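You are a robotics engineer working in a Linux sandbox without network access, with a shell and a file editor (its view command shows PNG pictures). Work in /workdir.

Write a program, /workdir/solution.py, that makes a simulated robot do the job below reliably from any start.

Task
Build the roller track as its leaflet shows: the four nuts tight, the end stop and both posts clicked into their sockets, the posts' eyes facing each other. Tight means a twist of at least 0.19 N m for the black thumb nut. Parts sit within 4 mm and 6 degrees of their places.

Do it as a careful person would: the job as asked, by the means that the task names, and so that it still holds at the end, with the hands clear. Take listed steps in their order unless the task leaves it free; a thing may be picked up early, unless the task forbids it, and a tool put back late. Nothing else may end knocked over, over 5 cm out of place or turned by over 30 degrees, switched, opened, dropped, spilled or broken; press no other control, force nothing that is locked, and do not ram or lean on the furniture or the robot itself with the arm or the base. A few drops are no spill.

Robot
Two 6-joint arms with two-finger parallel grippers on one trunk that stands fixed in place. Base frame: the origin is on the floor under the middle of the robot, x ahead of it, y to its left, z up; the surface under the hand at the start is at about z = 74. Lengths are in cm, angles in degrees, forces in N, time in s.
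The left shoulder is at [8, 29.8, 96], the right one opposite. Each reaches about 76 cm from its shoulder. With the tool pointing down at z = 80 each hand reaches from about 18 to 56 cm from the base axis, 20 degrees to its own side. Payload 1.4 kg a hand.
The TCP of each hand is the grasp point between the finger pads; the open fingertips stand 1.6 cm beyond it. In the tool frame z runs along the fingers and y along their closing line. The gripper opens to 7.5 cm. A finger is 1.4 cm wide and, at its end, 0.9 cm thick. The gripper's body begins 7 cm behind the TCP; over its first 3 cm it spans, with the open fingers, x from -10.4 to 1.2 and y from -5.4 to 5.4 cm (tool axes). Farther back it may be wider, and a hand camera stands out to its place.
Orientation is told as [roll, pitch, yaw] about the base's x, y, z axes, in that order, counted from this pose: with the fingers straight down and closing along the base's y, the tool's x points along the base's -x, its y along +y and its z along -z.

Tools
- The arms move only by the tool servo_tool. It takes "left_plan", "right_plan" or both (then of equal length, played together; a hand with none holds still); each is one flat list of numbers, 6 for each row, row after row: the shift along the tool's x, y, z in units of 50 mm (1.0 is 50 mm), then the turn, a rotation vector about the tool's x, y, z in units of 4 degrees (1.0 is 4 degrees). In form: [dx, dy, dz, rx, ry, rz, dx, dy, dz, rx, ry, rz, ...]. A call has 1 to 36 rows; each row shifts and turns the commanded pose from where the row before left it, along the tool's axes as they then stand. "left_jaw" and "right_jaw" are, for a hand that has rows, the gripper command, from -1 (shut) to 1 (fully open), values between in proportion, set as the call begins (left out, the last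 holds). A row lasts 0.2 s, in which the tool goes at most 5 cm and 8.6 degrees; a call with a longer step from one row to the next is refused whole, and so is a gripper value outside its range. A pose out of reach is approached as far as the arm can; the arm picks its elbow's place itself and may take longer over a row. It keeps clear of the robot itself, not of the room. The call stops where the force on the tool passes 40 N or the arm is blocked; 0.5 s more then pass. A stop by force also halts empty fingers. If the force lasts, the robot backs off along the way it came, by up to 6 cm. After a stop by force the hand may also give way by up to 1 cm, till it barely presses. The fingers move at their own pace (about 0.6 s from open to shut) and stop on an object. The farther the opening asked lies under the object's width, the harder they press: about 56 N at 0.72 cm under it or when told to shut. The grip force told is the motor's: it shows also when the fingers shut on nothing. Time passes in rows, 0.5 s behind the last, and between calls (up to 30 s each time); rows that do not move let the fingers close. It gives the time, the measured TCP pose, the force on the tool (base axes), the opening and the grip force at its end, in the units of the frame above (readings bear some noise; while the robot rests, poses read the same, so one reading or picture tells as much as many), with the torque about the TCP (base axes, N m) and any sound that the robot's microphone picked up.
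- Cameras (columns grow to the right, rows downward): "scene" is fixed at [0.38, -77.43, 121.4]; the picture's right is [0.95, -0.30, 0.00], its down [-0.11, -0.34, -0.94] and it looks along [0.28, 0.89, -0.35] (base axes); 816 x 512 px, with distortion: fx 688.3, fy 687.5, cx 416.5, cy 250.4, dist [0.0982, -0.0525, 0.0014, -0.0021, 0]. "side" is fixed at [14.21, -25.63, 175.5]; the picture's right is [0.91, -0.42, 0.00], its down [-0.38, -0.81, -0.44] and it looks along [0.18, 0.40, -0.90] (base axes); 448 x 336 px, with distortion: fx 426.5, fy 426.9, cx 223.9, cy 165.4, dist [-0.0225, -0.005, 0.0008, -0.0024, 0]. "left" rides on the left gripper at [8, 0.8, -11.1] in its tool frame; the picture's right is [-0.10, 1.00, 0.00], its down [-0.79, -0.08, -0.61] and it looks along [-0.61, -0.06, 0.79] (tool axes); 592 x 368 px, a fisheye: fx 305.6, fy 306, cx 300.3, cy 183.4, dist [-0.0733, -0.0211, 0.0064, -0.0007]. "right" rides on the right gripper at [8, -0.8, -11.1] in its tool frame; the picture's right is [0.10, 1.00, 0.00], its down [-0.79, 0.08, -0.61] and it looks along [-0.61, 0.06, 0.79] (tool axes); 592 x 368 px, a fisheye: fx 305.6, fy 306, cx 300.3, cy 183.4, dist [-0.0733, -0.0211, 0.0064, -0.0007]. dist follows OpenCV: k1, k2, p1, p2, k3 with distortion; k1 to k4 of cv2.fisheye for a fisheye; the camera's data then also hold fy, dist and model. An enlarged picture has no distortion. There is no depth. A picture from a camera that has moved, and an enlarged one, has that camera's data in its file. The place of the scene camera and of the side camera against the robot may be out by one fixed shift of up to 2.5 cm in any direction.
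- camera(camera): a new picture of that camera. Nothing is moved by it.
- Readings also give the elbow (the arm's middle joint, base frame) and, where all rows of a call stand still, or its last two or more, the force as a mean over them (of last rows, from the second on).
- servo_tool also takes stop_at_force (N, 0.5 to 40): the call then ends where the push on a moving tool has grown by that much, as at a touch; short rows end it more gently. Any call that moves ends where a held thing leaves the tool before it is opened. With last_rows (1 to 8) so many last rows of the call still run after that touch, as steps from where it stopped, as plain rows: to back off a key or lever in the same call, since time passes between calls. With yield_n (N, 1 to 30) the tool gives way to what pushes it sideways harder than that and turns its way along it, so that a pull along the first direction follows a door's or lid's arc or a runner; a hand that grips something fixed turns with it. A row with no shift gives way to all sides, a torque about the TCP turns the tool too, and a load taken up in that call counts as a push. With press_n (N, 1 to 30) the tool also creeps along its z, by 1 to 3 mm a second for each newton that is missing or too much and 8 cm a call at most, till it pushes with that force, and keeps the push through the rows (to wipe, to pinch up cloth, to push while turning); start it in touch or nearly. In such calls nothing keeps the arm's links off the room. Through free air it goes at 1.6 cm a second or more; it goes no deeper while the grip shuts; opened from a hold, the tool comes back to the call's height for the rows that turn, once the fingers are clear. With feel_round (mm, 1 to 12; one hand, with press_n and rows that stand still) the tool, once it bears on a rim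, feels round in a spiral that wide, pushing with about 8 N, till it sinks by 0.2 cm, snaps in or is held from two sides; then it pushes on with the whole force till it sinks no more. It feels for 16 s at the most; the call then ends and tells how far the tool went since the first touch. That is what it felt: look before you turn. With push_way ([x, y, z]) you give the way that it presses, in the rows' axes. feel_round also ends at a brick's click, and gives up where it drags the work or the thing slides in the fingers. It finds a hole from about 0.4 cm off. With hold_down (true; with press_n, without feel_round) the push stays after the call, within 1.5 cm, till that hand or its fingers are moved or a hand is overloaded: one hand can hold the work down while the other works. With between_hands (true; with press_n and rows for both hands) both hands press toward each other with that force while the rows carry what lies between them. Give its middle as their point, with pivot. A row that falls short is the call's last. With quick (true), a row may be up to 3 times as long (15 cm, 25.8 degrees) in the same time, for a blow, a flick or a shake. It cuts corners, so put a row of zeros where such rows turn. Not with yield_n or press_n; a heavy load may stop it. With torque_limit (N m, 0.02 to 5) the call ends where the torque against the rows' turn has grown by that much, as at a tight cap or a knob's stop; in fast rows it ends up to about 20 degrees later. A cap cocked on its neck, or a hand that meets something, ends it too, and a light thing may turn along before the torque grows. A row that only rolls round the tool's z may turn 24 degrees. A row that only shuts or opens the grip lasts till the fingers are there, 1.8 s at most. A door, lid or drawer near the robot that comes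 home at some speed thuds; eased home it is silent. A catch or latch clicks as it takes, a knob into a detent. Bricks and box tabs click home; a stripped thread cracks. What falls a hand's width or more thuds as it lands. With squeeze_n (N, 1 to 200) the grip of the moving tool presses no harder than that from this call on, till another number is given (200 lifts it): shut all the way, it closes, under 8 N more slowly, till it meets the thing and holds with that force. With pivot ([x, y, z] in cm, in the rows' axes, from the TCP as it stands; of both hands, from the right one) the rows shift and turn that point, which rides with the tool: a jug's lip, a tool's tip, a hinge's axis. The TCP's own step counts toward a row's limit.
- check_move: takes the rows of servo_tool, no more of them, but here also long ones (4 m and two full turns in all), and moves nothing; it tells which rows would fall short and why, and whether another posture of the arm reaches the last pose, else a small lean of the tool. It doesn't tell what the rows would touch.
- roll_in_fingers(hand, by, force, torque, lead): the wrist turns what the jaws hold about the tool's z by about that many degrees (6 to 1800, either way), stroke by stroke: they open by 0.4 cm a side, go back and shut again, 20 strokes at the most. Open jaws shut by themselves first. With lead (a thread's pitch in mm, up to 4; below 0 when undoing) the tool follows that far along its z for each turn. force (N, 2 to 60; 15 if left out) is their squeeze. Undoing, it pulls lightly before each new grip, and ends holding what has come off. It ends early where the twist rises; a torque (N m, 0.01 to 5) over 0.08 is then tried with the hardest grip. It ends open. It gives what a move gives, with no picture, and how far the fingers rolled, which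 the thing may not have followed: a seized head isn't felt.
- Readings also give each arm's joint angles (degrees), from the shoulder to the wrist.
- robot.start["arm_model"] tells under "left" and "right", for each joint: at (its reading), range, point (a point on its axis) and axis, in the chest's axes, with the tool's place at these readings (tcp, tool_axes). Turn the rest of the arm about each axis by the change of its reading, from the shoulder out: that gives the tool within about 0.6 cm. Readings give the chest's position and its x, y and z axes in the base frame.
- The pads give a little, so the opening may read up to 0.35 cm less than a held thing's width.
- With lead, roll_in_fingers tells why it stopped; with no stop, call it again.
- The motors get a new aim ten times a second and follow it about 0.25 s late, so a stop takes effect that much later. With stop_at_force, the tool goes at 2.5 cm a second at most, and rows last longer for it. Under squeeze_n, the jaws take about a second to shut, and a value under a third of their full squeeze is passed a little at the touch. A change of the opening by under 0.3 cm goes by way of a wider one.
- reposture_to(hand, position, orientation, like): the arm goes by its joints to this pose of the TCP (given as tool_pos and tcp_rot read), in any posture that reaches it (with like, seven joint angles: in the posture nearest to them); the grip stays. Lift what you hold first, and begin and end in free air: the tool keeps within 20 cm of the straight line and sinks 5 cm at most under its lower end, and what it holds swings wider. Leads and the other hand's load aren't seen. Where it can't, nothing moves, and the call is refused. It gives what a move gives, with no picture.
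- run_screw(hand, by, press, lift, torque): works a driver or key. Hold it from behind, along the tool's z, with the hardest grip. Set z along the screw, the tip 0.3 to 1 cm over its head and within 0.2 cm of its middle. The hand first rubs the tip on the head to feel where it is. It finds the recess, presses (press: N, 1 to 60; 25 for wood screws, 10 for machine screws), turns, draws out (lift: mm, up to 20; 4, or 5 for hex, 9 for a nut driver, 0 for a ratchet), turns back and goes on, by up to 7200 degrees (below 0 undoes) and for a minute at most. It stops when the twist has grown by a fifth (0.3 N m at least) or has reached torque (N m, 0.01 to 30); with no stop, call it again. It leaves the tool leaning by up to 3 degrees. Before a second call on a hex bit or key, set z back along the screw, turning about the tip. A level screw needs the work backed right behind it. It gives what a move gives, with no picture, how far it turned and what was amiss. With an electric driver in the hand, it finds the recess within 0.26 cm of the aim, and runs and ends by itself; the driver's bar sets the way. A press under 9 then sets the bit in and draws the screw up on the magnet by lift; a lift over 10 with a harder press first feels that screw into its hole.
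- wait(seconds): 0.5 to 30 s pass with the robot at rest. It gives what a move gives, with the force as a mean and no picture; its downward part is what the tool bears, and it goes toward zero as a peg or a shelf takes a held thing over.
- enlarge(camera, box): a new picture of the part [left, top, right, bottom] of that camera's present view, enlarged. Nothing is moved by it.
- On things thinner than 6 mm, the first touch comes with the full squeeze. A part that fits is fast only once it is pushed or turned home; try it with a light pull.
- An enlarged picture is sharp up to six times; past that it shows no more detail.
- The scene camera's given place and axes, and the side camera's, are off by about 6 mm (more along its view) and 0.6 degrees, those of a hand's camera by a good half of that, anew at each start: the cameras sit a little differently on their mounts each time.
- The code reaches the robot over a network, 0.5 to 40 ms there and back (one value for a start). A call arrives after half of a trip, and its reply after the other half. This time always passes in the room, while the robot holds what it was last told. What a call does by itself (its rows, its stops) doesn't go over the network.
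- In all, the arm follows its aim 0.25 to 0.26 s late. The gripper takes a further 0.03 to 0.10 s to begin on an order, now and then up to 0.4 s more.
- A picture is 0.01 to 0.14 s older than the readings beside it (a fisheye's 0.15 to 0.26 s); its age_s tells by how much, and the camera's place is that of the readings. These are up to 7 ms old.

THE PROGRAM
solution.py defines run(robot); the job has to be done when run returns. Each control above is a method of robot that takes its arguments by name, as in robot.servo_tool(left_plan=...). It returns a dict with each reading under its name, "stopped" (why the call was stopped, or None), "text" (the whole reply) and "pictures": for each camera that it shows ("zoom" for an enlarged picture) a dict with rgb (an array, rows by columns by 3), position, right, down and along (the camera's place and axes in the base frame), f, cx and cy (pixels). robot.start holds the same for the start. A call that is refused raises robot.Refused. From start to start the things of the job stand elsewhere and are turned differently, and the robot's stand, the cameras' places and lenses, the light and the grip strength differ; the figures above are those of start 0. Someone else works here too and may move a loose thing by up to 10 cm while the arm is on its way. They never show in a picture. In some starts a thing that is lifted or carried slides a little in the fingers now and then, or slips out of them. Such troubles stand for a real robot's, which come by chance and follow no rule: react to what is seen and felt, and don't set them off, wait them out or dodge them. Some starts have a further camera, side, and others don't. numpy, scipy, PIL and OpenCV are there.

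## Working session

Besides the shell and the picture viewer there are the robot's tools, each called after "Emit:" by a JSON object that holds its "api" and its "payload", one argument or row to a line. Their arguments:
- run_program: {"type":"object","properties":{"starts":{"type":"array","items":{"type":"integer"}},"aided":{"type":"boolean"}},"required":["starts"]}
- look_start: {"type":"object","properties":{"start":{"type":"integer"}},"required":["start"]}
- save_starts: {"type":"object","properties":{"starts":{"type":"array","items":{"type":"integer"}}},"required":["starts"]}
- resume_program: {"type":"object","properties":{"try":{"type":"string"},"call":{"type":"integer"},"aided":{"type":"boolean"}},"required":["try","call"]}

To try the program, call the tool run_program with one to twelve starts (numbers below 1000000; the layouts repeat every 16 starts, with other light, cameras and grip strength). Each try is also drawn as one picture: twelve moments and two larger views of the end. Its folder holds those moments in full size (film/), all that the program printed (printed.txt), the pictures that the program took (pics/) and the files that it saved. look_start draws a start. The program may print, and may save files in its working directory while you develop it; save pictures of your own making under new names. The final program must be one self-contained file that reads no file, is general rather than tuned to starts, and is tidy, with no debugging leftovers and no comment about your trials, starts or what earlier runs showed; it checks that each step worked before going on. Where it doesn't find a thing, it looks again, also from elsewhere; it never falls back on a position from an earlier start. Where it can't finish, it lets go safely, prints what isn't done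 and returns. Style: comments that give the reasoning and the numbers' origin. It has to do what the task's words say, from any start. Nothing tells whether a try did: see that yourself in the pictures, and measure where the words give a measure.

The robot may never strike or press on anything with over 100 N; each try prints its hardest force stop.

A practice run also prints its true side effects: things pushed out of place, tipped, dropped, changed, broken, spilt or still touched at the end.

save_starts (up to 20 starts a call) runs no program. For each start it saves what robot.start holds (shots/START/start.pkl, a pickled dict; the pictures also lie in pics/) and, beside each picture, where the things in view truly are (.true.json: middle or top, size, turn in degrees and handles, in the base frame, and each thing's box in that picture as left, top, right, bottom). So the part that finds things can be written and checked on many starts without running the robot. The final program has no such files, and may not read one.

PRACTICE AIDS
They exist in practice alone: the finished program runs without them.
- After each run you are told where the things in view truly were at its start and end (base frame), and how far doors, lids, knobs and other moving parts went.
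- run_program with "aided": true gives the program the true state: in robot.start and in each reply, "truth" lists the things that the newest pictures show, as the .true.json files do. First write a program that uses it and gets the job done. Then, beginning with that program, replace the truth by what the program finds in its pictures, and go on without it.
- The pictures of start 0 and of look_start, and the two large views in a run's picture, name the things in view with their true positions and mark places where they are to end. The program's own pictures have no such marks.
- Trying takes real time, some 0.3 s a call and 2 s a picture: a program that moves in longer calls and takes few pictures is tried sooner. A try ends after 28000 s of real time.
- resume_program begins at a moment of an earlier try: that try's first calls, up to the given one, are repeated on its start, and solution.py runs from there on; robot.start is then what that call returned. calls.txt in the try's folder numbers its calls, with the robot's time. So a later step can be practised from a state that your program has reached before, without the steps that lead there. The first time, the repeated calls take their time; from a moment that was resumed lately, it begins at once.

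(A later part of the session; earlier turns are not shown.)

```bash
cd /workdir && cat src/40_arm*
```

```text
# --------------------------------------------------------------------------------------------------------------- arms
# Link lengths and ranges are those of robot.start["arm_model"], with all joints counted from the upright upper arm
# and the hanging hand: swing, shoulder, elbow, wrist pitch, wrist roll, hand turn. The elbow is kept 9 degrees short of
# its stop, because a nearly straight arm falls centimetres short of where it is read to be.

LOWEST, HIGHEST = np.array([-148, -88, -57, -178, -88, -118]), np.array([148, 118, 85, -2, 88, 118])
UPPER_ARM, FOREARM, WRIST = 26.4, (24.5, 0, 6), 7.4
DOWN = Ry(180)
HAND = shift(-4.4, 0, -16.63) @ DOWN
# How far a joint's aim must lead before friction lets it go: some three quarters of what slow to-and-fro moves show,
# since too much lead makes corrections overshoot.
SLACK = np.array([0.03, 0.15, 0.06, 0.35, 0.35, 0.42])
STIFFNESS = np.array([80, 80, 80, 10, 10, 10])  # N m for each radian that a joint trails its aim
LASH = np.array([0.13, 0.04, 0.02, 0.04, 0.07, 0.05])  # how far pictures show each link to trail its motor's reading


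def hand_pose(x, y, z, yaw=0.0, pitch=0.0):
    """Fingers down, the camera behind them as seen along yaw; a negative pitch leans the fingertips forward."""
    return shift(x, y, z) @ Rz(yaw) @ Ry(pitch) @ DOWN


def picture_pose(picture):
    u, _, v = np.linalg.svd(np.c_[picture["right"], picture["down"], picture["along"]])
    M = shift(*picture["position"])
    M[:3, :3] = u @ v
    return M


def chain(q):
    """The tool's pose from the foot of the arm."""
    return (Rz(q[0]) @ shift(2) @ Ry(q[1]) @ shift(z=UPPER_ARM) @ Ry(q[2]) @ shift(*FOREARM)
            @ Ry(q[3]) @ shift(z=-WRIST) @ Rx(q[4]) @ Rz(q[5]) @ HAND)


def joints(M):
    """The inverse of chain, elbow up. Beyond reach the elbow comes out past its stop."""
    E = M @ inv(HAND)
    p = E[:3, 3]
    swing = np.degrees(np.arctan2(p[1], p[0]))
    R = Rz(-swing) @ E
    pitch = np.arctan2(R[0, 2], R[2, 2])
    roll, spin = np.arcsin(np.clip(-R[1, 2], -1, 1)), np.arctan2(R[1, 0], R[1, 1])
    out, up = np.hypot(p[0], p[1]) - 2 + WRIST * np.sin(pitch), p[2] + WRIST * np.cos(pitch)
    a, b = UPPER_ARM, norm(FOREARM)
    cosine = (out ** 2 + up ** 2 - a * a - b * b) / (2 * a * b)
    bend = np.arccos(max(cosine, -1)) if cosine < 1 else 1 - cosine
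    shoulder = np.arctan2(out, up) - np.arctan2(b * np.sin(bend), a + b * np.cos(bend))
    elbow = bend - np.arctan2(FOREARM[0], FOREARM[2])
    return np.r_[swing, np.degrees([shoulder, elbow, pitch - shoulder - elbow, roll, spin])]


class Arm:
    """One arm in true coordinates: offsets turn the motors' readings into the joints' real angles.

    told is the tool's pose as it is read, counted from the told place of the arm's foot; base is the foot's true place.
    """

    def __init__(self, robot, side):
        self.robot, self.side = robot, side
        self.told_base = np.array(robot.start["chest position"]) + (6, 30 if side == "left" else -30, 0)
        self.base, self.offsets, self.errors = self.told_base, np.zeros(6), np.zeros(9)
        picture = robot.start["pictures"].get(side) or robot.camera(camera=side)["pictures"][side]
        self.lens = {key: picture[key] for key in ("f", "fy", "cx", "cy", "dist")}
        self.frame = picture["rgb"].shape[1::-1]
        self.read, self.lash, self.white, self.heard = None, np.zeros(6), None, ""
        self.note(robot.start)
        self.restart()
        self.first = self.q
        self.told_mount = inv(shift(*self.told_base) @ self.told) @ picture_pose(picture)
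        self.mount = self.told_mount
        self.held, self.fix = None, np.eye(4)

    def correct(self, errors):
        """Takes six joint offsets and a small shift. In its first posture the tool's place is read about right."""
        self.goal = self.goal + errors[:6] - self.offsets
        self.errors, self.offsets = errors, errors[:6]
        self.base = self.told_base + (chain(self.first) - chain(self.first + self.offsets))[:3, 3] + errors[6:]

    def forward(self, q):
        return shift(*self.base) @ chain(q)

    def inverse(self, M):
        return joints(shift(*-self.base) @ M)

    def margin(self, M):
        """Degrees to the nearest joint stop, of the readings or of an elbow that reaches M from the told foot."""
        read = self.inverse(M) - self.offsets
        least = np.minimum(read - LOWEST, HIGHEST - read).min()
        return least if least < 0 or read[2] > 0 else min(least, joints(shift(*-self.told_base) @ M)[2] - LOWEST[2])

    def note(self, reply):
        self.told = shift(*(reply[self.side + "_tool_pos"] - self.told_base))
        self.told[:3, :3] = Rotation.from_euler("xyz", reply[self.side + "_tcp_rot"], degrees=True).as_matrix()
        self.told = self.told @ DOWN
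        before, self.read = self.read, joints(self.told)
        if before is not None:
            self.lash = np.clip(self.lash + before - self.read, -LASH, LASH)
        self.width, self.force = reply[self.side + "_width"], np.array(reply[self.side + "_ft_force"])
        self.torque = np.array(reply[self.side + "_torque"])
        self.reply, self.heard = reply, self.heard + str(reply.get("heard", ""))

    @property
    def q(self):
        return self.read + self.lash + self.offsets

    @property
    def pose(self):
        return self.forward(self.q)

    def restart(self):
        """After a stop the robot takes up its aim from where the arm stands."""
        self.aim, self.goal, self.slack, self.bias = self.told, self.q, -self.lash, np.zeros(6)

    def rebase(self):
        """Takes the aim anew from the readings after a move through free air, when each joint trails by its slack.

        Rows are steps from the robot's aim, so a degree of error in it grows to half a cm within 30 cm.
        """
        self.goal, self.bias = self.q, np.zeros(6)
        self.aim = chain(self.goal - self.offsets + self.slack)

    def play(self, path, rest=3, width=None, **options):
        """Runs through joint angles, one row each, and tells whether it got to the end."""
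        rows = []
        for q in path:
            self.slack = np.clip(self.slack + 6 * (q - self.goal), -SLACK - LASH, SLACK + LASH)
            self.goal = q
            aim = chain(q - self.offsets + self.slack + self.bias)
            x = twist(inv(self.aim) @ aim)
            parts = int(max(norm(x[:3]) / 4.8, norm(x[3:]) / 8.3)) + 1  # a row takes 5 cm and 8.6 degrees at most
            for M in [self.aim @ step(x * (i + 1) / parts) for i in range(parts)]:
                rows.append(twist(inv(self.aim) @ M) / (5, 5, 5, 4, 4, 4))
                self.aim = M
        rows += [np.zeros(6)] * rest
        if width is not None:
            options[self.side + "_jaw"] = float(np.clip(width / 3.75 - 1, -1, 1))
        for i in range(0, len(rows), 36):
            self.note(self.robot.servo_tool(**{self.side + "_plan": np.ravel(rows[i:i + 36]).tolist()}, **options))
            if self.reply["stopped"] or "as far as the arm can" in self.reply["text"]:
                self.restart()
            if self.held and ("left the tool" in self.reply["text"] or self.width < PARTS[self.held.kind].width - 0.45):
                raise Astray("the %s slipped out of the fingers" % self.held.kind)
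            if self.reply["stopped"] or "as far as the arm can" in self.reply["text"]:
                return False
        return True

    def line(self, A, B, pace=1.0):
        """Joint angles along a straight line, in steps of pace cm or three times as many degrees."""
        x = twist(inv(A) @ B)
        n = int(max(norm(x[:3]), norm(x[3:]) / 3) / pace) + 1
        return [self.inverse(A @ step(x * (i + 1) / n)) for i in range(n)]

    def slide(self, M, pace=1.0, **options):
        if self.margin(M) < -12:
            raise Trouble("a move is out of reach")
        return self.play(self.line(self.forward(self.goal), M, pace), **options)

    def jaws(self, width, rest=4, **options):
        self.play([], rest, width, **options)

    def bodies(self, M, width):
        return gripper(M, width, SOLID_FINGERS) + [(CAMERA, M)]

    def raised(self, q, floor):
        """The posture near q in which hand and load are above floor(points); at long reach it draws in and leans."""
        for _ in range(12):
            M = self.forward(q)
            P = [apply(W, solid.corners) for solid, W in self.bodies(M, 6)]
            P = np.vstack(P + ([apply(M @ self.held.local, self.held.solid.bounds)] if self.held else []))
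            lack = np.max(floor(P) - P[:, 2])
            if lack < 0.05:
                break
            M = shift(z=min(lack, 3)) @ M
            inward = shift(*apply(Rz(q[0]), (-0.3, 0, 0)))
            for _ in range(20):
                if self.inverse(M)[2] > min(q[2], LOWEST[2] + 10):
                    break
                M = inward @ M
            q = self.inverse(M)
            q[3] = min(q[3], HIGHEST[3] + self.offsets[3] - 3)
        return q

    def travel(self, M, floor, rest=4, **options):
        """Goes up, across above floor, and down to M."""
        start, end = self.goal, self.inverse(M)
        if self.margin(M) < -12:
            raise Trouble("a place is out of reach")
        a, b = self.raised(start, floor), self.raised(end, floor)
        way = [start] + self.line(self.forward(start), self.forward(a), 2)
        way += [self.raised(a + (b - a) * t, floor) for t in np.linspace(0, 1, 13)[1:]]
        way = np.array(way + self.line(self.forward(b), M, 2))
        moves = np.array([twist(inv(self.forward(p)) @ self.forward(q)) for p, q in zip(way, way[1:])])
        rows = np.r_[0, np.cumsum(np.maximum(norm(moves[:, :3]) / 3.5, norm(moves[:, 3:]) / 7.5) + 1e-6)]
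        n = int(rows[-1]) + 3  # easing in and out takes a row at each end
        speed = np.minimum(np.minimum(np.arange(n) + 1, n - np.arange(n)), 3)
        at = np.cumsum(speed) / speed.sum() * rows[-1]
        self.bias = np.zeros(6)
        if not self.play(np.array([np.interp(at, rows, joint) for joint in way.T]).T, rest, **options):
            raise Trouble("the arm was stopped on its way: %s" % (self.reply["stopped"] or "out of reach"))
        LOG("   miss", self.goal - self.q)
        self.rebase()

    def back_off(self, distance=4.0):
        """Draws the hand back along its fingers."""
        self.slide(self.pose @ shift(z=-distance), 1.5)
        self.rebase()

    def jacobian(self, q, point):
        """How far a point of the tool frame goes for each degree of each joint, one row for a joint."""
        return np.array([apply(self.forward(q + 0.1 * e), point) - apply(self.forward(q), point) for e in np.eye(6)]) / 0.1

    def bear(self, M, point, forces):
        """Stays at M while a point of the tool frame bears on something with these forces, one row each.

        Aiming lower would not do: the wrist is so soft that it would tilt, and push sideways by up to half as much.
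        """
        q = self.inverse(M)
        lead = np.degrees(np.degrees(np.array(forces) @ self.jacobian(q, point).T / 100) / STIFFNESS)
        return self.play(q + lead)

    def nudge(self, M, point, sharp, above=0.0, **options):
        """One step from where the arm is read to be, to bring a point of the tool frame above its place under M.

        Friction makes small moves of the wrist uncertain. So wrist joints that are within sharp degrees are aimed at
        the middle of the band in which it holds them, and the stiff first three joints make up for them.
        """
        now, q, place = self.q, self.inverse(M), apply(M, point) + (0, 0, above)
        q[3:] = np.where(abs(q - now)[3:] < sharp, now[3:], q[3:])
        for _ in range(2):
            J = self.jacobian(q, point)[:3]
            q[:3] += np.linalg.solve(J @ J.T + 1e-4 * np.eye(3), J @ (place - apply(self.forward(q), point)))
        miss = self.goal - now
        crept = (self.slack == 0) & (abs(miss) > 0.12)  # so its aim has wandered to the edge of the band
        self.bias = np.clip(self.bias + miss + crept * np.sign(miss) * SLACK, -1.5, 1.5)
        self.goal, self.slack = now, np.zeros(6)
        return self.play([q], **options)

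    def settle(self, M, point, within, sharp, above=0.0, tries=4):
        for _ in range(tries):
            off = apply(self.pose, point) - apply(M, point) - (0, 0, above)
            if norm(off) < within and abs(self.inverse(M) - self.q)[3:].max() < 1.5 * sharp:
                break
            self.nudge(M, point, sharp, above)

    def zoom(self, u, v, half):
        """An undistorted picture of the square about the direction (u, v, 1) of the hand camera."""
        lens = self.lens
        ends = np.array([[[u - half, v], [u + half, v]]], float)
        K = np.array([[lens["f"], 0, lens["cx"]], [0, lens["fy"], lens["cy"]], [0, 0, 1]], float)
        x, y = cv2.fisheye.distortPoints(ends, K, np.array(lens["dist"][:4], float))[0].T
        middle = np.clip(y.mean(), 6, self.frame[1] - 6)  # a flat box is filled out to a square, even past the frame
        frame = [max(x[0], 0), middle - 5, min(x[1], self.frame[0]), middle + 5]
        return View(self, self.robot.enlarge(camera=self.side, box=[int(round(b)) for b in frame])["pictures"]["zoom"])

    def look(self, points, spare=1.0):
        """A picture of these points, and of spare cm round them."""
        P = apply(inv(self.pose @ self.mount), points)
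        depth = np.maximum(P[:, 2:], 4)
        low, high = ((P[:, :2] - spare) / depth).min(0), ((P[:, :2] + spare) / depth).max(0)
        low, high = np.clip(low, (-1, -1.4), (0.6, 0)), np.clip(high, (-0.6, -1), (1, 0.35))  # the palm hides v > 0.35
        middle = np.maximum((low + high) / 2, (-1, -0.64))
        return self.zoom(*middle, np.clip(np.r_[middle - low, high - middle].max(), 0.14, 0.85))
```

```bash
cd /workdir && cat src/30_vision* src/35_search*
```

```text
# ------------------------------------------------------------------------------------------------------------- vision

HUES = {  # middle and half width of the hue, least saturation
    "red": (0, 17, 0.4), "blue": (218, 20, 0.4), "green": (143, 25, 0.35), "yellow": (50, 12, 0.5), "wood": (34, 13, 0.25)}
PAINT = {"roller": "green", "rail": "yellow", "stop": "red", "sender": "blue"}


class View:
    """An enlarged hand-camera picture. Its pose follows the arm's calibration, also a later one."""

    def __init__(self, arm, picture):
        self.arm, self.rgb = arm, picture["rgb"]
        self.width = max(arm.width, PARTS[arm.held.kind].width if arm.held else 0)  # the fingers give round a load
        self.read = joints(shift(*-arm.told_base) @ picture_pose(picture) @ inv(arm.told_mount)) + arm.lash
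        self.f, self.centre = picture["f"], np.array([picture["cx"], picture["cy"]]) - 0.5
        self.size = np.array(self.rgb.shape[1::-1])
        lab = cv2.GaussianBlur(cv2.cvtColor(self.rgb.astype(np.float32) / 255, cv2.COLOR_RGB2Lab), (0, 0), 0.6)
        self.lab = (100 * lab).astype(np.int16)  # whole hundredths take half the memory
        self.maps, self.fix = {}, np.eye(4)
        self.beside = []  # the other hand's solids, with their poses

    @property
    def tool(self):
        return self.fix @ self.arm.forward(self.read + self.arm.offsets)

    @property
    def pose(self):
        return self.tool @ self.arm.mount

    def project(self, Q):
        return Q[..., :2] / np.maximum(Q[..., 2:], 1e-3) * self.f + self.centre

    def profiles(self, px, normal, reach):
        """Lab colours across the picture's edges, a pixel apart and averaged a little along them."""
        across = np.arange(-reach, reach + 1)[:, None] * normal[:, None]
        return sum(sample(self.lab, (px + k * normal[:, ::-1] * (1, -1))[:, None] + across) / 300 for k in (-1.7, 0, 1.7))

    def colour(self, name):
        """How well each pixel has the colour, from 0 to 255; "open" marks those that the gripper does not hide."""
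        if "open" not in self.maps:
            self.sort_colours()
        if name == "busy" and name not in self.maps:
            reach = int(self.f / 25) | 1  # the width of a post's stem, seen from afar
            self.maps[name] = cv2.dilate(self.edges()[0], np.ones((reach, reach), np.uint8))
        return 255 - self.maps[name[4:]] if name.startswith("not ") else self.maps[name]

    def sort_colours(self):
        free = np.full(self.rgb.shape[:2], 255, np.uint8)
        for solid, M in gripper(np.eye(4), self.width, SEEN_FINGERS):
            Q = apply(inv(self.arm.mount) @ M, solid.points)
            cv2.fillConvexPoly(free, cv2.convexHull(self.project(Q[Q[:, 2] > 1.5]).astype(np.int32)), 0)
        rgb = cv2.GaussianBlur(self.rgb, (0, 0), 0.8).astype(np.float32) + 4
        self.white = self.arm.white
        if self.white is None:
            # The table is grey, so in a wide view the commonest tint near grey is that of the light and the camera.
            some = rgb[::6, ::6][free[::6, ::6] > 0]
            tints, tint = np.log(some / some.mean(1, keepdims=True)), np.zeros(3)
            for width in (0.3, 0.2, 0.12, 0.08):
                grey = np.exp(-0.5 * (norm(tints - tint) / width) ** 2) * some.mean(1)
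                tint = grey @ tints / (grey.sum() + 1e-6)
            self.white = np.exp(tint) * np.percentile(some.mean(1)[grey >= np.median(grey)], 80)
        hue, saturation, value = cv2.split(cv2.cvtColor((rgb / self.white).astype(np.float32), cv2.COLOR_RGB2HSV))
        maps = {key: ramp(abs((hue - middle + 180) % 360 - 180), half + 4, half - 4) * ramp(saturation, least - 0.1, least + 0.1)
                for key, (middle, half, least) in HUES.items()}
        maps["dark"] = ramp(value, 0.8, 0.55) * ramp(saturation, 0.45, 0.3)
        maps["lighter"] = 1 - 0.6 * maps["dark"]  # asks little, as shadows and the bench's edge are dark too
        maps["black"] = ramp(value, 0.5, 0.3) * ramp(saturation, 0.6, 0.4)
        maps["pale"] = ramp(value, 0.3, 0.5) * ramp(saturation, 0.3, 0.18)
        self.maps.update({key: (255 * m).astype(np.uint8) for key, m in maps.items()}, open=free)

    def edges(self):
        """How clear an edge each pixel has, and across which direction, in steps of 1/256 of a half turn."""
        if "edges" not in self.maps:
            lab = cv2.GaussianBlur(self.lab.astype(np.float32) / 100, (0, 0), 0.7)
            dx, dy = (cv2.Sobel(lab, cv2.CV_32F, i, 1 - i) / 8 for i in (1, 0))
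            xx, yy, xy = (dx * dx).sum(2), (dy * dy).sum(2), (dx * dy).sum(2)
            self.maps["edges"] = ((255 * (xx + yy) / (xx + yy + 1)).astype(np.uint8),
                                  (np.arctan2(2 * xy, xx - yy) * 128 / np.pi % 256).astype(np.uint8))
        return self.maps["edges"]


def sample(image, px):
    return cv2.remap(image, px.astype(np.float32), None, cv2.INTER_LINEAR, borderMode=cv2.BORDER_REPLICATE)


def outline(view, thing, others, spacing):
    """Points on the edges that the view shows of a thing: their places, directions and, on its silhouette, ways out."""
    camera, M = view.pose, thing.pose
    N = inv(camera) @ M
    eye, E = inv(N)[:3, 3], thing.solid.edges
    front = np.einsum("ek,efk->fe", eye - E[:, 0], E[:, 2:]) > 0
    rim = front[0] ^ front[1]
    drawn = rim | thing.solid.sharp & front[0]
    E, rim = E[drawn], rim[drawn]
    ends = apply(N, E[:, :2])
    ends[..., 2] = np.maximum(ends[..., 2], 2)
    length = np.minimum(norm(view.project(ends[:, 0]) - view.project(ends[:, 1])), 3000)
    count = np.diff(np.r_[0, np.round(np.cumsum(length) / spacing)]).astype(int)
    e = np.repeat(np.arange(len(E)), count)
    t = (np.arange(len(e)) - np.repeat(np.cumsum(count) - count, count) + 0.5) / count[e]
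    P = E[e, 0] + t[:, None] * (E[e, 1] - E[e, 0])
    Q = apply(N, P)
    px = view.project(Q)
    ok = (Q[:, 2] > 2) & (px > 3).all(1) & (px < view.size - 4).all(1)
    P, e = P[ok], e[ok]
    blockers = [(thing.solid, M, 0)] + [(s, W, 0.03) for s, W in gripper(view.tool, view.width, SEEN_FINGERS) + view.beside]
    for other, W, margin in blockers + [(t.solid, t.pose, 0.04) for t in others if t is not thing]:
        A, source = apply(inv(W) @ M, P + 0.02 * (E[e, 2] + E[e, 3])), apply(inv(W), camera[:3, 3])
        near = np.flatnonzero(norm(np.cross(unit(A - source), other.middle - source)) < other.radius + 0.2)
        if len(near):
            gone = near[other.hides(A[near], source, margin)]
            P, e = np.delete(P, gone, 0), np.delete(e, gone)
    R = M[:3, :3].T
    return apply(M, P), unit(E[e, 1] - E[e, 0]) @ R, (E[e, 2] + E[e, 3]) * rim[e, None] @ R


class Match:
    """The four strongest picture edges beside each point of some things' outlines, up to reach cm away."""

    def __init__(self, view, things, reach, others):
        self.view, self.from_base = view, inv(view.pose)
        outlines = [outline(view, thing, [*things, *others], 5 if reach < 0.3 else 9) for thing in things]
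        self.P, along, out = map(np.vstack, zip(*outlines))
        if not len(self.P):
            return
        Q = apply(self.from_base, self.P)
        self.px = view.project(Q)
        self.normal = unit(view.project(apply(self.from_base, self.P + 0.01 * along)) - self.px)[:, ::-1] * (1, -1)
        self.scale = view.f / np.median(Q[:, 2])
        self.reach = np.clip(reach * self.scale, 2.5, 40)
        r = int(np.ceil(self.reach))
        colours = view.profiles(self.px, self.normal, r + 2)
        slope = norm(colours[:, 2:] - colours[:, :-2]) / 2
        a, b, c = slope[:, :-2], slope[:, 1:-1], slope[:, 2:]
        peaks = np.where((b > a) & (b >= c), b, 0)
        best = np.argsort(-peaks, axis=1)[:, :4]
        fraction = np.clip((a - c) / np.minimum(2 * (a - 2 * b + c), -1e-6), -0.5, 0.5)
        self.offset = best - r + np.take_along_axis(fraction, best, 1)
        peaks = np.take_along_axis(peaks, best, 1)
        # One Lab unit a pixel is about what stands out from the grain.
        self.strength = peaks ** 2 / (peaks ** 2 + 1) * np.sqrt(peaks / (peaks[:, :1] + 1e-6))
        # An edge of a painted part counts little unless it has that colour on its inner side, or on both sides.
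        side = np.sum((view.project(apply(self.from_base, self.P + 0.01 * out)) - self.px) * self.normal, 1)
        inner = (0.5 + np.sign(side.round(6)) / 2)[:, None]
        kinds = np.repeat([thing.kind for thing in things], [len(P) for P, _, _ in outlines])
        for kind in set(kinds) & set(PAINT):
            before, after = (sample(view.colour(PAINT[kind]), self.px[:, None] + (self.offset + k)[..., None] *
                                    self.normal[:, None]) / 255 for k in (-3, 3))
            self.strength[kinds == kind] *= (0.3 + 0.7 * (inner * before + (1 - inner) * after))[kinds == kind]

    def weigh(self, move, sigma):
        Q = apply(self.from_base @ move, self.P)
        miss = self.offset - np.sum((self.view.project(Q) - self.px) * self.normal, 1)[:, None]
        return Q, miss, self.strength * np.exp(-0.5 * (miss / sigma) ** 2)

    def hits(self, move):
        """How well each point lies on an edge. Edges are rounded by some 0.03 cm, which close up is over a pixel."""
        return self.weigh(move, max(1, 0.035 * self.scale))[2].max(1)

    def equations(self, move, frame, sigma):
        """Normal equations for a further step in the given frame."""
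        Q, miss, w = self.weigh(move, sigma)
        total = w.sum(1)
        miss = (w * miss).sum(1) / (total + 1e-9)
        w = total / (total + 0.15) / (2 * max(sigma, 1)) ** 2  # halved, as neighbouring points err together
        N = self.from_base @ frame
        g = np.c_[self.normal, -np.sum(self.normal * Q[:, :2], 1) / Q[:, 2]] * self.view.f / Q[:, 2:] @ N[:3, :3]
        J = np.c_[g, np.radians(np.cross(apply(inv(N), Q), g))]
        return J.T @ (J * w[:, None]), J.T @ (w * miss)


class Fit:
    """Moves some things, as one, onto the edges in the views; pose is where the first of them comes to lie.

    doubt holds the standard errors of their places in cm and degrees, along and about the axes of frame (the first
    thing's upright frame if none is given), and x a first step. score is the share of the outline that ends on edges.
    """

    def __init__(self, things, views, doubt, reaches=(0.5, 0.2, 0.08), others=(), frame=None, x=np.zeros(6)):
        frame = level(things[0].pose) if frame is None else frame
        prior, others = np.diag(1 / np.square(doubt)), [thing for thing in others if thing not in things]
        for reach in reaches:
            begun = frame @ step(x)
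            moved = [Thing(thing.kind, begun @ inv(frame) @ thing.pose) for thing in things]
            matches = [m for m in (Match(view, moved, reach, others) for view in views) if len(m.P)]
            for share in np.geomspace(0.5, 0.2, 6):
                F, H, g = frame @ step(x), prior.copy(), -prior @ x
                for m in matches:
                    h, b = m.equations(F @ inv(begun), F, max(share * m.reach, 0.8))
                    H, g = H + h, g + b
                x = twist(step(x) @ step(1.3 * np.linalg.solve(H, g)))  # reweighting converges slowly, so overshoot
        self.move, self.x, self.information = frame @ step(x) @ inv(frame), x, H - prior
        self.pose = self.move @ things[0].pose
        hits = [m.hits(frame @ step(x) @ inv(begun)) for m in matches]
        self.each = np.array([(h.mean(), len(h)) for h in hits]).ravel()
        self.count = sum(map(len, hits))
        self.score = sum(h.sum() for h in hits) / (self.count + 5)


def best_fit(things, views, doubt, starts, others, frame=None, reach=0.5):
    """Tries a fit from several first steps, since parallel edges and shadows offer false ones."""
    rough = [Fit(things, views, doubt, (reach, 0.6 * reach), others, frame, np.asarray(x, float)) for x in starts]
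    rough.sort(key=lambda fit: -fit.score)
    fits = [Fit(things, views, doubt, (0.2, 0.08), others, frame, fit.x) for fit in rough[:2]]
    return max(fits, key=lambda fit: fit.score)


def finger_outline(view, mount):
    """Pixels on both fingers' silhouettes, with their outward normals."""
    counts = (16, 12, 6, 3, 0, 6, 10, 10)
    P, D = np.array([(a + (i + 0.5) / n * (b - a), unit(b - a))
                     for a, b, n in zip(FINGER_OUTLINE, FINGER_OUTLINE[1:], counts) for i in range(n)]).swapaxes(0, 1)
    P = np.vstack([(P + (0, view.width / 2, 0)) * (1, s, 1) for s in SIGNS])
    D = np.vstack([D * (s, 1, s) for s in SIGNS])
    px = view.project(apply(inv(mount), P))
    return px, unit(view.project(apply(inv(mount), P + 0.01 * D)) - px)[:, ::-1] * (-1, 1)


def find_mount(arm, views):
    """The camera's pose in the tool frame, from pictures of the dark fingers at two openings."""
    shifts = box(range(-90, 91, 3), range(-90, 91, 3), [0])[:, :2]
    score = 0
    for view in views:
        slope = np.stack(np.gradient(cv2.GaussianBlur(view.lab[..., 0] / 100, (0, 0), 3))[::-1], -1)
        px, normal = finger_outline(view, arm.told_mount)
        at = np.clip(np.round(px + shifts[:, None]), 0, view.size - 1).astype(int)
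        score += np.clip(np.sum(slope[at[..., 1], at[..., 0]] * normal, -1), 0, 3).mean(1)
    x = np.r_[-shifts[score.argmax()] / views[0].f * 13, 0, 0, 0, 0]  # the fingers are some 13 cm from the camera
    doubt = np.repeat([0.4, 0.25], 3)  # how differently the cameras sit on their mounts
    for reach in (20, 10, 5, 3):
        seen = []
        for view in views:
            px, normal = finger_outline(view, arm.told_mount @ step(x))
            light = view.profiles(px, normal, reach + 2)[..., 0]
            slope = (light[:, 2:] - light[:, :-2]) / 2
            k = slope[:, 1:-1].argmax(1)
            a, b, c = (slope[np.arange(len(k)), k + i] for i in range(3))
            offset = k - reach + np.clip((a - c) / np.minimum(2 * (a - 2 * b + c), -1e-6), -0.5, 0.5)
            ok = (b > 2) & (px > 5).all(1) & (px < view.size - 6).all(1)
            seen.append((view, ok, normal, px + offset[:, None] * normal))
        result = least_squares(lambda x: np.concatenate(
            [np.sum((finger_outline(view, arm.told_mount @ step(x))[0] - px) * normal, 1)[ok]
             for view, ok, normal, px in seen] + [x / doubt]), x, loss="soft_l1", max_nfev=12)
        x = result.x
    # The outline has 252 points in the two pictures; a true fit has most of them within a pixel.
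    return arm.told_mount @ step(x) if np.sum(abs(result.fun) < 1) > 130 else None


# ------------------------------------------------------------------------------------------------------------- search

def column(*heights):
    return box([0], [0], heights)


# For each kind: the turn after which it looks the same, the grid step of a search, and points that have a colour seen
# from any side ("not" for those beside it that must not have it). The first group lies about the upright axis.
LOOKS = {
    "bed": (360, 1.0, [("dark", box((-2, 2), (-2, 2), [1])), ("dark", box((-7, -3.5, 3.5, 7), (-6, 0, 6), [1])),
                       ("red", box((9.5, 12.1), pair(1.3), [1.7])), ("blue", box(pair(1.3), (-7.5, -4.9), [1.7]))]),
    "full tray": (180, 0.7, [("green", column(2)), ("green", box(np.arange(-2, 3) * PITCH, (-2.3, 0, 2.3), [2])),
                             ("wood", box((-8.5, -5.4, -1.8, 1.8, 5.4, 8.5), pair(3.6), [2.2]))]),
    "full rack": (180, 0.7, [("wood", column(0.75)), ("wood", box((-8.5, -4, 0, 4, 8.5), (-3.5, 0, 3.5), [0.75])),
                             ("not wood", np.vstack([box(pair(12), (-3, 0, 3), [0]), box((-6, 0, 6), pair(7), [0])]))]),
    "leaflet": (80, 0.7, [("green", on_leaflet([4.7], (-0.5, 0, 0.5))), ("yellow", on_leaflet((3.1, 6.3), (-3, 0, 3))),
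                          ("not dark", on_leaflet((1.6, 10.5, 20), (8, 19, 22, 33)))]),
    "rail": (180, 0.5, [("yellow", column(0.6)), ("yellow", box((-11.4, -8, -4, 4, 8, 11.4), pair(0.4), [0.6])),
                        ("not yellow", box(pair(13.2), [0], [0.3])), ("not yellow", box((-8, 0, 8), pair(1.9), [0.6]))]),
    "roller": (180, 0.5, [("green", column(0)), ("green", box(pair(0.5), (-2.5, 0, 2.5), [0])),
                          ("not green", box([0], pair(4), [0]))]),
    "nut": (0, 0.4, [("dark", drum([(0.6, 0.9)], 6)), ("lighter", drum([(2.1, 0.8)], 10))]),
    "stop": (180, 0.5, [("red", column(0.6, 2, 4, 6.3)), ("red", box([0], pair(1.7), (2, 4, 6.3)))]),
    "sender": (90, 0.5, [("blue", column(0.6, 2, 3.5, 5, 6.6, 7.8))]),
    "reflector": (90, 0.4, [("busy", column(0.6, 3, 5, 7.5)), ("pale", column(0.6, 2, 3.5, 5, 6.6, 7.8))]),
}


def lookup(view, Q):
    """Rows and columns of points in the camera's frame, and which of them the picture shows."""
    px = view.project(Q) + 0.5
    x, y = np.moveaxis(np.clip(px, 0, view.size - 1).astype(np.int32), -1, 0)
    return (y, x), (Q[..., 2] > 2) & (px > 0).all(-1) & (px < view.size).all(-1) & (view.colour("open")[y, x] > 0)


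def placed(N, P):
    """The points P under each of the poses N."""
    return np.einsum("kij,nj->kni", N[:, :3, :3], P, optimize=True) + N[:, None, :3, 3]


def colour_score(groups, poses, views, spread=0.0, unseen=0.2):
    """For each pose, how well the marks have their colours, forgiving spread cm; a hidden group scores unseen."""
    score = 1.0
    for name, P in groups:
        total, count = 0.0, 0.0
        for view in views:
            Q = placed(inv(view.pose) @ poses, P)
            at, seen = lookup(view, Q)
            if seen.any():
                size = 2 * int(spread * view.f / np.median(Q[seen, 2])) + 1
                image = cv2.dilate(view.colour(name), np.ones((size, size), np.uint8))
                total, count = total + (image[at] / 255 * seen).mean(1), count + seen.mean(1)
        score = score * (total + 0.1 * unseen) / (count + 0.1)
    return score * np.ones(len(poses))


def edge_score(solid, poses, views, spread):
    """For each pose, how much better the pictures' edges agree with the solid's than with edges across them."""
    lengths = norm(solid.edges[:, 1] - solid.edges[:, 0]) * solid.sharp
    at = np.linspace(0, lengths.sum(), 122)[1:-1]
    e = np.searchsorted(np.cumsum(lengths), at)
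    a, b, m, n = solid.edges[e].swapaxes(0, 1)
    P = b + unit(a - b) * (np.cumsum(lengths)[e] - at)[:, None]
    total, count = 0.0, 20.0
    for view in views:
        N = inv(view.pose) @ poses
        Q = placed(N, P)
        (y, x), seen = lookup(view, Q)
        if seen.any():
            rays = -np.einsum("kij,ki->kj", N[:, :3, :3], N[:, :3, 3])[:, None] - P
            seen &= np.maximum(np.sum(rays * m, -1), np.sum(rays * n, -1)) > 0
            along = view.project(placed(N, P + 0.05 * unit(b - a))) - view.project(Q)
            k = np.round(np.arctan2(along[..., 0], -along[..., 1]) * 8 / np.pi).astype(int) % 8
            size = 2 * int(spread * view.f / np.median(Q[..., 2]).clip(8) + 0.5) + 1
            clear, across = view.edges()
            maps = np.array([cv2.dilate(clear * (across - np.uint8((32 * i - 25) % 256) < 51), np.ones((size, size), np.uint8))
                             for i in range(8)])
            total = total + ((maps[k, y, x] / 255 - maps[(k + 4) % 8, y, x] / 510) * seen).sum(1)
            count = count + seen.sum(1)
    return total / count * np.ones(len(poses))


def candidates(kind, views, allowed, count, rest=np.eye(4), spread=0.0):
    """The likeliest poses of a thing that rests on the table where the function allowed says so, best first."""
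    period, grid, groups = LOOKS[kind]
    solid = SOLIDS[kind]
    cells = box(np.arange(18, 85, grid), np.arange(-50, 60, grid), [TABLE])  # what the arms reach, and the leaflet
    cells = cells[allowed(cells)]
    poses = np.tile(rest, (len(cells), 1, 1))
    poses[:, :3, 3] += cells
    score = colour_score(groups[:1], poses, views, spread)
    cells = cells[np.argsort(-score)[:min(np.sum(score > 0.3), 6000)]]
    if not len(cells):
        return []
    span = norm(apply(rest, solid.corners)[:, :2]).max()
    turns = np.linspace(0, period, int(np.radians(period) * span / grid / 1.2) + 1, endpoint=False)
    best, scores = np.zeros((0, 4, 4)), np.zeros(0)
    for angle in turns:
        poses = np.tile(Rz(angle) @ rest, (len(cells), 1, 1))
        poses[:, :3, 3] += cells
        best, scores = np.r_[best, poses], np.r_[scores, colour_score(groups, poses, views, spread)]
        keep = np.argsort(-scores)[:400 if kind in PAINT or span > 5 else 6000]  # small grey things are told by edges
        best, scores = best[keep], scores[keep]
    scores *= np.concatenate([edge_score(solid, best[i:i + 1000], views, 0.55 * grid + spread)
                              for i in range(0, len(best), 1000)]).clip(0.01)
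    found = []
    while len(found) < count and scores.max() > 0:
        found.append(best[scores.argmax()])
        scores[norm(best[:, :3, 3] - found[-1][:3, 3]) < min(span, 2.0) + 0.2] = 0
    return found


def shown(view, solid, M):
    """The share of a solid that lies in the picture and clear of the gripper."""
    return lookup(view, apply(inv(view.pose) @ M, solid.points))[1].mean()


def vouch(kind, views, guess, others):
    """Fits a candidate in each view that shows it, as the views disagree by millimetres. Gives a score and a pose."""
    solid, fits, hits = SOLIDS[kind], [], []
    for view in views:
        if shown(view, solid, guess) > 0.4:
            fits.append(Fit([Thing(kind, guess)], [view], (0.4, 0.4, 0.05, 0.2, 0.2, 15), (0.6, 0.3, 0.12), others))
            colour = colour_score(LOOKS[kind][2], fits[-1].pose[None], [view], unseen=1)[0]
            hits.append(fits[-1].score * fits[-1].count * min(1.25 * colour, 1))
    return (sum(hits) / (sum(f.count for f in fits) + 10), fits[np.argmax(hits)].pose) if fits else (0.0, guess)


def eye_forward(post, views, others):
    """The post's pose with its eye along y: of its four quarter turns, that with most of the eye's colour in place."""
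    marks = apply(shift(0, 1.18, 7.32) @ Rx(90), drum([(0.2, 0), (0.45, 0)], 8))
    marks = np.vstack([marks, apply(shift(0, 0.98, 7.32) @ Rx(90), drum([(0.7, 0)], 16))])
    colour, poses, votes = "red" if post.kind == "reflector" else "black", [post.pose @ Rz(90 * k) for k in range(4)], []
    for M in poses:
        votes.append(0.0)
        for view in views:
            if shown(view, post.solid, M) > 0.4:
                W = Fit([Thing(post.kind, M)], [view], (0.3, 0.3, 0.05, 0.2, 0.2, 4), (0.4, 0.15), others).pose
                Q = apply(inv(view.pose) @ W, marks)
                at, seen = lookup(view, Q)
                seen &= ~post.solid.hides(marks, apply(inv(W), view.pose[:3, 3]))
                votes[-1] += np.sum((view.colour(colour)[at] / 255 - 0.3) * seen * view.f / Q[:, 2])
    LOG("eye", post.kind, np.array(votes).round())
    return poses[np.argmax(votes)]
```

```bash
cd /workdir && cat src/50_survey* 
```

```text
# -------------------------------------------------------------------------------------------------------- calibration

LANDMARKS = ("bed", "full tray", "full rack")
LOOSE = {"rail": 2, "stop": 1, "sender": 1, "nut": 4, "reflector": 1}
POSTS = ("reflector", "sender")
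STANDING = ("stop",) + POSTS


def sight(kind, view, guess=None):
    """Where a big thing stands before the camera: (kind, view, pose in the camera's frame, covariance), or None."""
    guesses = [guess] if guess is not None else candidates(kind, [view], lambda P: P[:, 0] < 72, 2, spread=0.5)
    fits = [Fit([Thing(kind, M)], [view], (2, 2, 2, 4, 4, 4), (1.5, 1, 0.6, 0.3, 0.15, 0.08)) for M in guesses]
    fit = max(fits, key=lambda f: f.score, default=None)
    if fit is None or fit.score < 0.58 or fit.count < 200:
        return None
    # Besides the fit's own error, play and flex put the hand some 0.08 cm and 0.15 degrees off in each posture.
    tool = inv(fit.pose) @ view.tool
    J = np.array([twist(tool @ step(e) @ inv(tool)) for e in np.diag(np.repeat([0.08, 0.15], 3))]).T
    return kind, view, inv(view.pose) @ fit.pose, 4 * np.linalg.inv(fit.information + 1e-3 * np.eye(6)) + J @ J.T


def calibrate(arms, sightings):
    """Sets each arm's joint offsets so that the landmarks stand level and still. Returns their poses."""
    kinds = sorted({kind for kind, _, _, _ in sightings})
    roots = [np.linalg.cholesky(np.linalg.inv(cover)).T for _, _, _, cover in sightings]
    begun = {kind: view.pose @ N for kind, view, N, _ in sightings}
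    doubt = np.array([0.3, 0.6, 0.9, 4, 1.5, 3.5, 0.15, 0.15, 0.2])  # the wrist has most of the error that the task tells of

    def unpack(x):
        arms[0].correct(x[:9].copy())
        arms[1].correct(x[9:18].copy())
        return {kind: shift(a, b, TABLE) @ Rz(c) for kind, (a, b, c) in zip(kinds, x[18:].reshape(-1, 3))}

    def errors(x):
        places = unpack(x)
        out = [x[:18] / np.tile(doubt, 2)]
        for (kind, view, N, _), root in zip(sightings, roots):
            D = inv(view.pose @ N) @ places[kind]
            out.append(root @ twist(D @ Rz(180) if D[0, 0] < 0 and LOOKS[kind][0] == 180 else D))
        return np.concatenate(out)

    x = np.concatenate([arm.errors for arm in arms] + [[*begun[kind][:2, 3], heading(begun[kind])] for kind in kinds])
    result = least_squares(errors, least_squares(errors, x, max_nfev=4).x, loss="cauchy", f_scale=3, max_nfev=8)
    places = unpack(result.x)
    LOG("calib", *[a.errors for a in arms], "res", norm(result.fun[18:].reshape(-1, 6)).round(1))
    return places


# -------------------------------------------------------------------------------------------------------------- scene

class Scene:
    """The two arms and what is known of the table."""

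    def __init__(self, robot):
        self.arms = [Arm(robot, side) for side in ("left", "right")]
        self.things, self.views, self.sightings, self.places = [], [], [], {}
        self.bed = self.leaflet = self.front = self.clutter = None

    def others(self, *left_out):
        return [thing for thing in self.things if thing not in left_out]

    def floor(self, P):
        """The height to travel at: 3 cm over the posts, the tallest parts, and as far from the leaflet."""
        height = np.where(P[:, 0] < 19, 15.5, 12.4)  # the stand's slab ends at x = 16.4, 13.5 cm over the table
        if self.leaflet:
            x, y, _ = apply(inv(self.leaflet.pose), P).T
            height = np.maximum(height, np.minimum((x + 5.5) * np.sqrt(3), 30) * (abs(y - 13.7) < 25))
        return TABLE + height

    def park(self, arm):
        """Draws an arm in to its own side, out of the other's way, and turns its camera on the bed."""
        side = np.sign(arm.base[1])
        q = np.array([30 * side, -2, 8, -14, 0, 0.0])
        if self.bed:
            def astray(wrist):  # the bed should show above the fingertips, with the wrist bent no more than that needs
                way = unit(apply(inv(arm.forward(np.r_[q[:3], wrist]) @ arm.mount), self.bed.middle))
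                return np.r_[way - (0, -0.3, 0.95), (wrist - q[3:]) / (200, 200, 600)]
            q[3:] = least_squares(astray, (-15, 0, -60 * side), bounds=((-50, -50, -105), (-12, 50, 105))).x
        if abs(q - arm.q).max() > 8:
            arm.travel(arm.forward(q), self.floor, width=0.5)

    def go(self, arm, M, **options):
        self.park(self.arms[arm is self.arms[0]])
        arm.travel(M, self.floor, **options)

    def overlook(self, arm, place, yaw=0.0, height=22.0):
        """Takes the camera as nearly over a place as the arm allows, seen along yaw from the arm's foot."""
        swing = np.degrees(np.arctan2(*(place - arm.base)[1::-1]))
        for back in range(40):
            M = shift(place[0], place[1], TABLE + height) @ Rz(swing) @ shift(-back) @ Ry(-min(back, 16)) @ Rz(yaw)
            M = M @ shift(3) @ DOWN
            if arm.margin(M) > 8:
                return self.go(arm, M, width=7.5)
        raise Trouble("no arm's posture looks at a place")

    def note_landmarks(self, view):
        self.views.append(view)
        for kind in LANDMARKS:
            guess = self.places.get(kind)
            if guess is None or shown(view, SOLIDS[kind], guess) > 0.4:
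                seen = guess is not None and sight(kind, view, guess) or sight(kind, view)
                self.sightings += [seen] if seen else []
        if self.sightings and self.sightings[-1][1] is view:
            self.places = calibrate(self.arms, self.sightings)

    def check_camera(self, arm):
        """Finds how the camera sits, from the fingers; if the background hides their edges it waits for another."""
        if arm.mount is arm.told_mount:
            views = []
            for width in (1.0, 6.0):
                arm.jaws(width)
                views.append(arm.zoom(0, 0.05, 0.4))
            mount = find_mount(arm, views)
            arm.mount = arm.mount if mount is None else mount

    def survey(self):
        """Each hand looks over its half of the table, and from two sides at a landmark to tell its joints apart."""
        for arm in self.arms:
            side = np.sign(arm.base[1])
            for x, y, pitch in ((37, 10, -5), (45, 12, -18), (49, 34, -18), (37, 34, -5)):
                self.go(arm, hand_pose(x, y * side, 98, 0, pitch), width=7.5)
                view = arm.zoom(0, -0.52, 0.85)
                self.check_camera(arm)
                self.note_landmarks(view)
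            arm.white = np.median([view.white for view in self.views[-4:]], 0)
            if self.places:
                near = min(self.places.values(), key=lambda M: norm(M[:3, 3] - arm.base - (25, 0, 0)))[:3, 3]
                for yaw in (-75, 75):
                    self.overlook(arm, near, yaw)
                    self.note_landmarks(arm.look(near + box(pair(12), pair(12), (0, 4)), 0))
        for arm, y in itertools.product(self.arms, (22, 0, 48)):
            if len(self.places) < len(LANDMARKS):
                self.overlook(arm, np.array([45, y * np.sign(arm.base[1]), TABLE]))
                self.note_landmarks(arm.zoom(0, -0.52, 0.85))
        if len(self.places) < len(LANDMARKS):
            raise Trouble("not found: " + ", ".join(kind for kind in LANDMARKS if kind not in self.places))
        self.bed, tray, rack = (Thing(kind.split()[-1], self.places[kind]) for kind in LANDMARKS)
        self.things = [self.bed, tray, rack, Thing("stand", np.eye(4))] + [Thing("plate", M, rack) for M in IN_RACK]
        self.things += [Thing("roller", M, tray) for M in IN_TRAY]
        fits = [Fit([Thing("leaflet", M)], self.views, (1, 1, 0.3, 0.3, 2, 3), (1.5, 1, 0.5, 0.25), self.things)
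                for M in candidates("leaflet", self.views, lambda P: P[:, 0] > 45, 3, Rz(-40), 0.4)]
        best = max(fits, key=lambda fit: fit.score, default=None)
        if best and best.score > 0.35:
            self.leaflet = Thing("leaflet", level(best.pose))
            self.things.append(self.leaflet)
        LOG("leaflet", [round(f.score, 2) for f in fits])
        for kind, count in LOOSE.items():
            self.gather(kind, count)
        self.map_clutter()
        # The bench's front edge is not seen, but the kit stands behind it, and the leaflet is within 5 degrees of square.
        self.front = self.leaflet.pose if self.leaflet else np.eye(4)
        self.front = self.front @ shift(3 + min(apply(inv(self.front), thing.bounds)[:, 0].min()
                                                for thing in self.things if thing.kind != "stand"))
        self.views, self.sightings = [], []

    def vacant(self, P, others, gap=0.5):
        """Which places on the table are before the leaflet and clear of the other things."""
        free = np.full(len(P), True)
        if self.leaflet:
            x, y, _ = apply(inv(self.leaflet.pose), P).T
            free = (x < -2) & (x > -55) & (abs(y - 13.7) < 45)  # the bench is 50 cm deep there, the kit's share 70 wide
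        for thing in others:
            near = np.flatnonzero(free & (norm(P - thing.middle) < thing.solid.radius + gap + 1))
            if len(near):
                free[near] = thing.solid.gap(apply(inv(thing.pose), P[near] + (0, 0, 0.3))) > gap
        return free

    def gather(self, kind, count):
        """Adds the things of a kind. A doubtful one is looked at from close by; if none is left, from more places."""
        more = [(x, y, yaw) for yaw in (0, 60) for x, y in itertools.product((52, 30), (-8, 18, -30, 42))]
        rejected = []
        while count:
            ranked = sorted((vouch(kind, self.views, M, self.things) for M in candidates(
                kind, self.views, lambda P: self.vacant(P, self.things + rejected), count + 5, spread=0.15)),
                key=lambda found: -found[0])
            LOG(kind, [(round(float(s), 2), M[:2, 3].round()) for s, M in ranked[:count + 2]])
            for score, M in ranked:
                if count and score > 0.2 and self.vacant(M[None, :3, 3], self.things)[0]:
                    if score < 0.4 or kind in POSTS:
                        score, M = self.look_closer(kind, M)
                    thing = Thing(kind, M)
                    if kind in POSTS and score >= 0.4:
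                        thing.local = eye_forward(thing, self.views, self.things)
                    (self.things if score >= 0.4 else rejected).append(thing)
                    count -= score >= 0.4
            if count and not more:
                raise Trouble("not found: " + kind)
            for _ in range(2 if count else 0):
                x, y, yaw = more.pop(0)
                self.views.append(self.close_view(np.array([[x, y, TABLE]]), yaw, 15))

    def seek(self, thing):
        """Finds a loose thing anew, first within the 10 cm that someone may have moved it."""
        self.things.remove(thing)
        self.views = [self.close_view(thing.bounds, yaw, 12) for yaw in (0, 60)]
        self.gather(thing.kind, 1)
        self.views = []

    def look_closer(self, kind, guess):
        """Scores a candidate afresh in a close view, in which it may lie a centimetre from where it was expected."""
        self.views.append(self.close_view(Thing(kind, guess).bounds))
        poses = [guess] + candidates(kind, self.views[-1:], lambda P: norm(P - guess[:3, 3]) < 2.5, 1)
        turns = (0, 90, 180, 270) if kind in POSTS else (0,)
        found = [vouch(kind, self.views[-1:], M @ Rz(a), self.things) for M in poses for a in turns]
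        LOG("  close", np.array([s for s, _ in found]))
        return max(found, key=first)

    def close_view(self, points, yaw=0.0, spare=3.0):
        arm = min(self.arms, key=lambda a: norm(points.mean(0) - a.base))
        self.overlook(arm, points.mean(0), yaw, 17)
        return arm.look(points, spare)

    def map_clutter(self):
        """Points over the table that no view shows against bare table, and that no known thing explains."""
        P = box(np.arange(14, 80, 0.5), np.arange(-48, 56, 0.5), [TABLE + 1.5])
        for view in self.views:
            at, seen = lookup(view, apply(inv(view.pose), P))
            P = P[~seen | (view.colour("pale")[at] < 128)]
        self.clutter = P[self.vacant(P - (0, 0, 1.5), [t for t in self.things if t is not self.leaflet], 1.0)]
```

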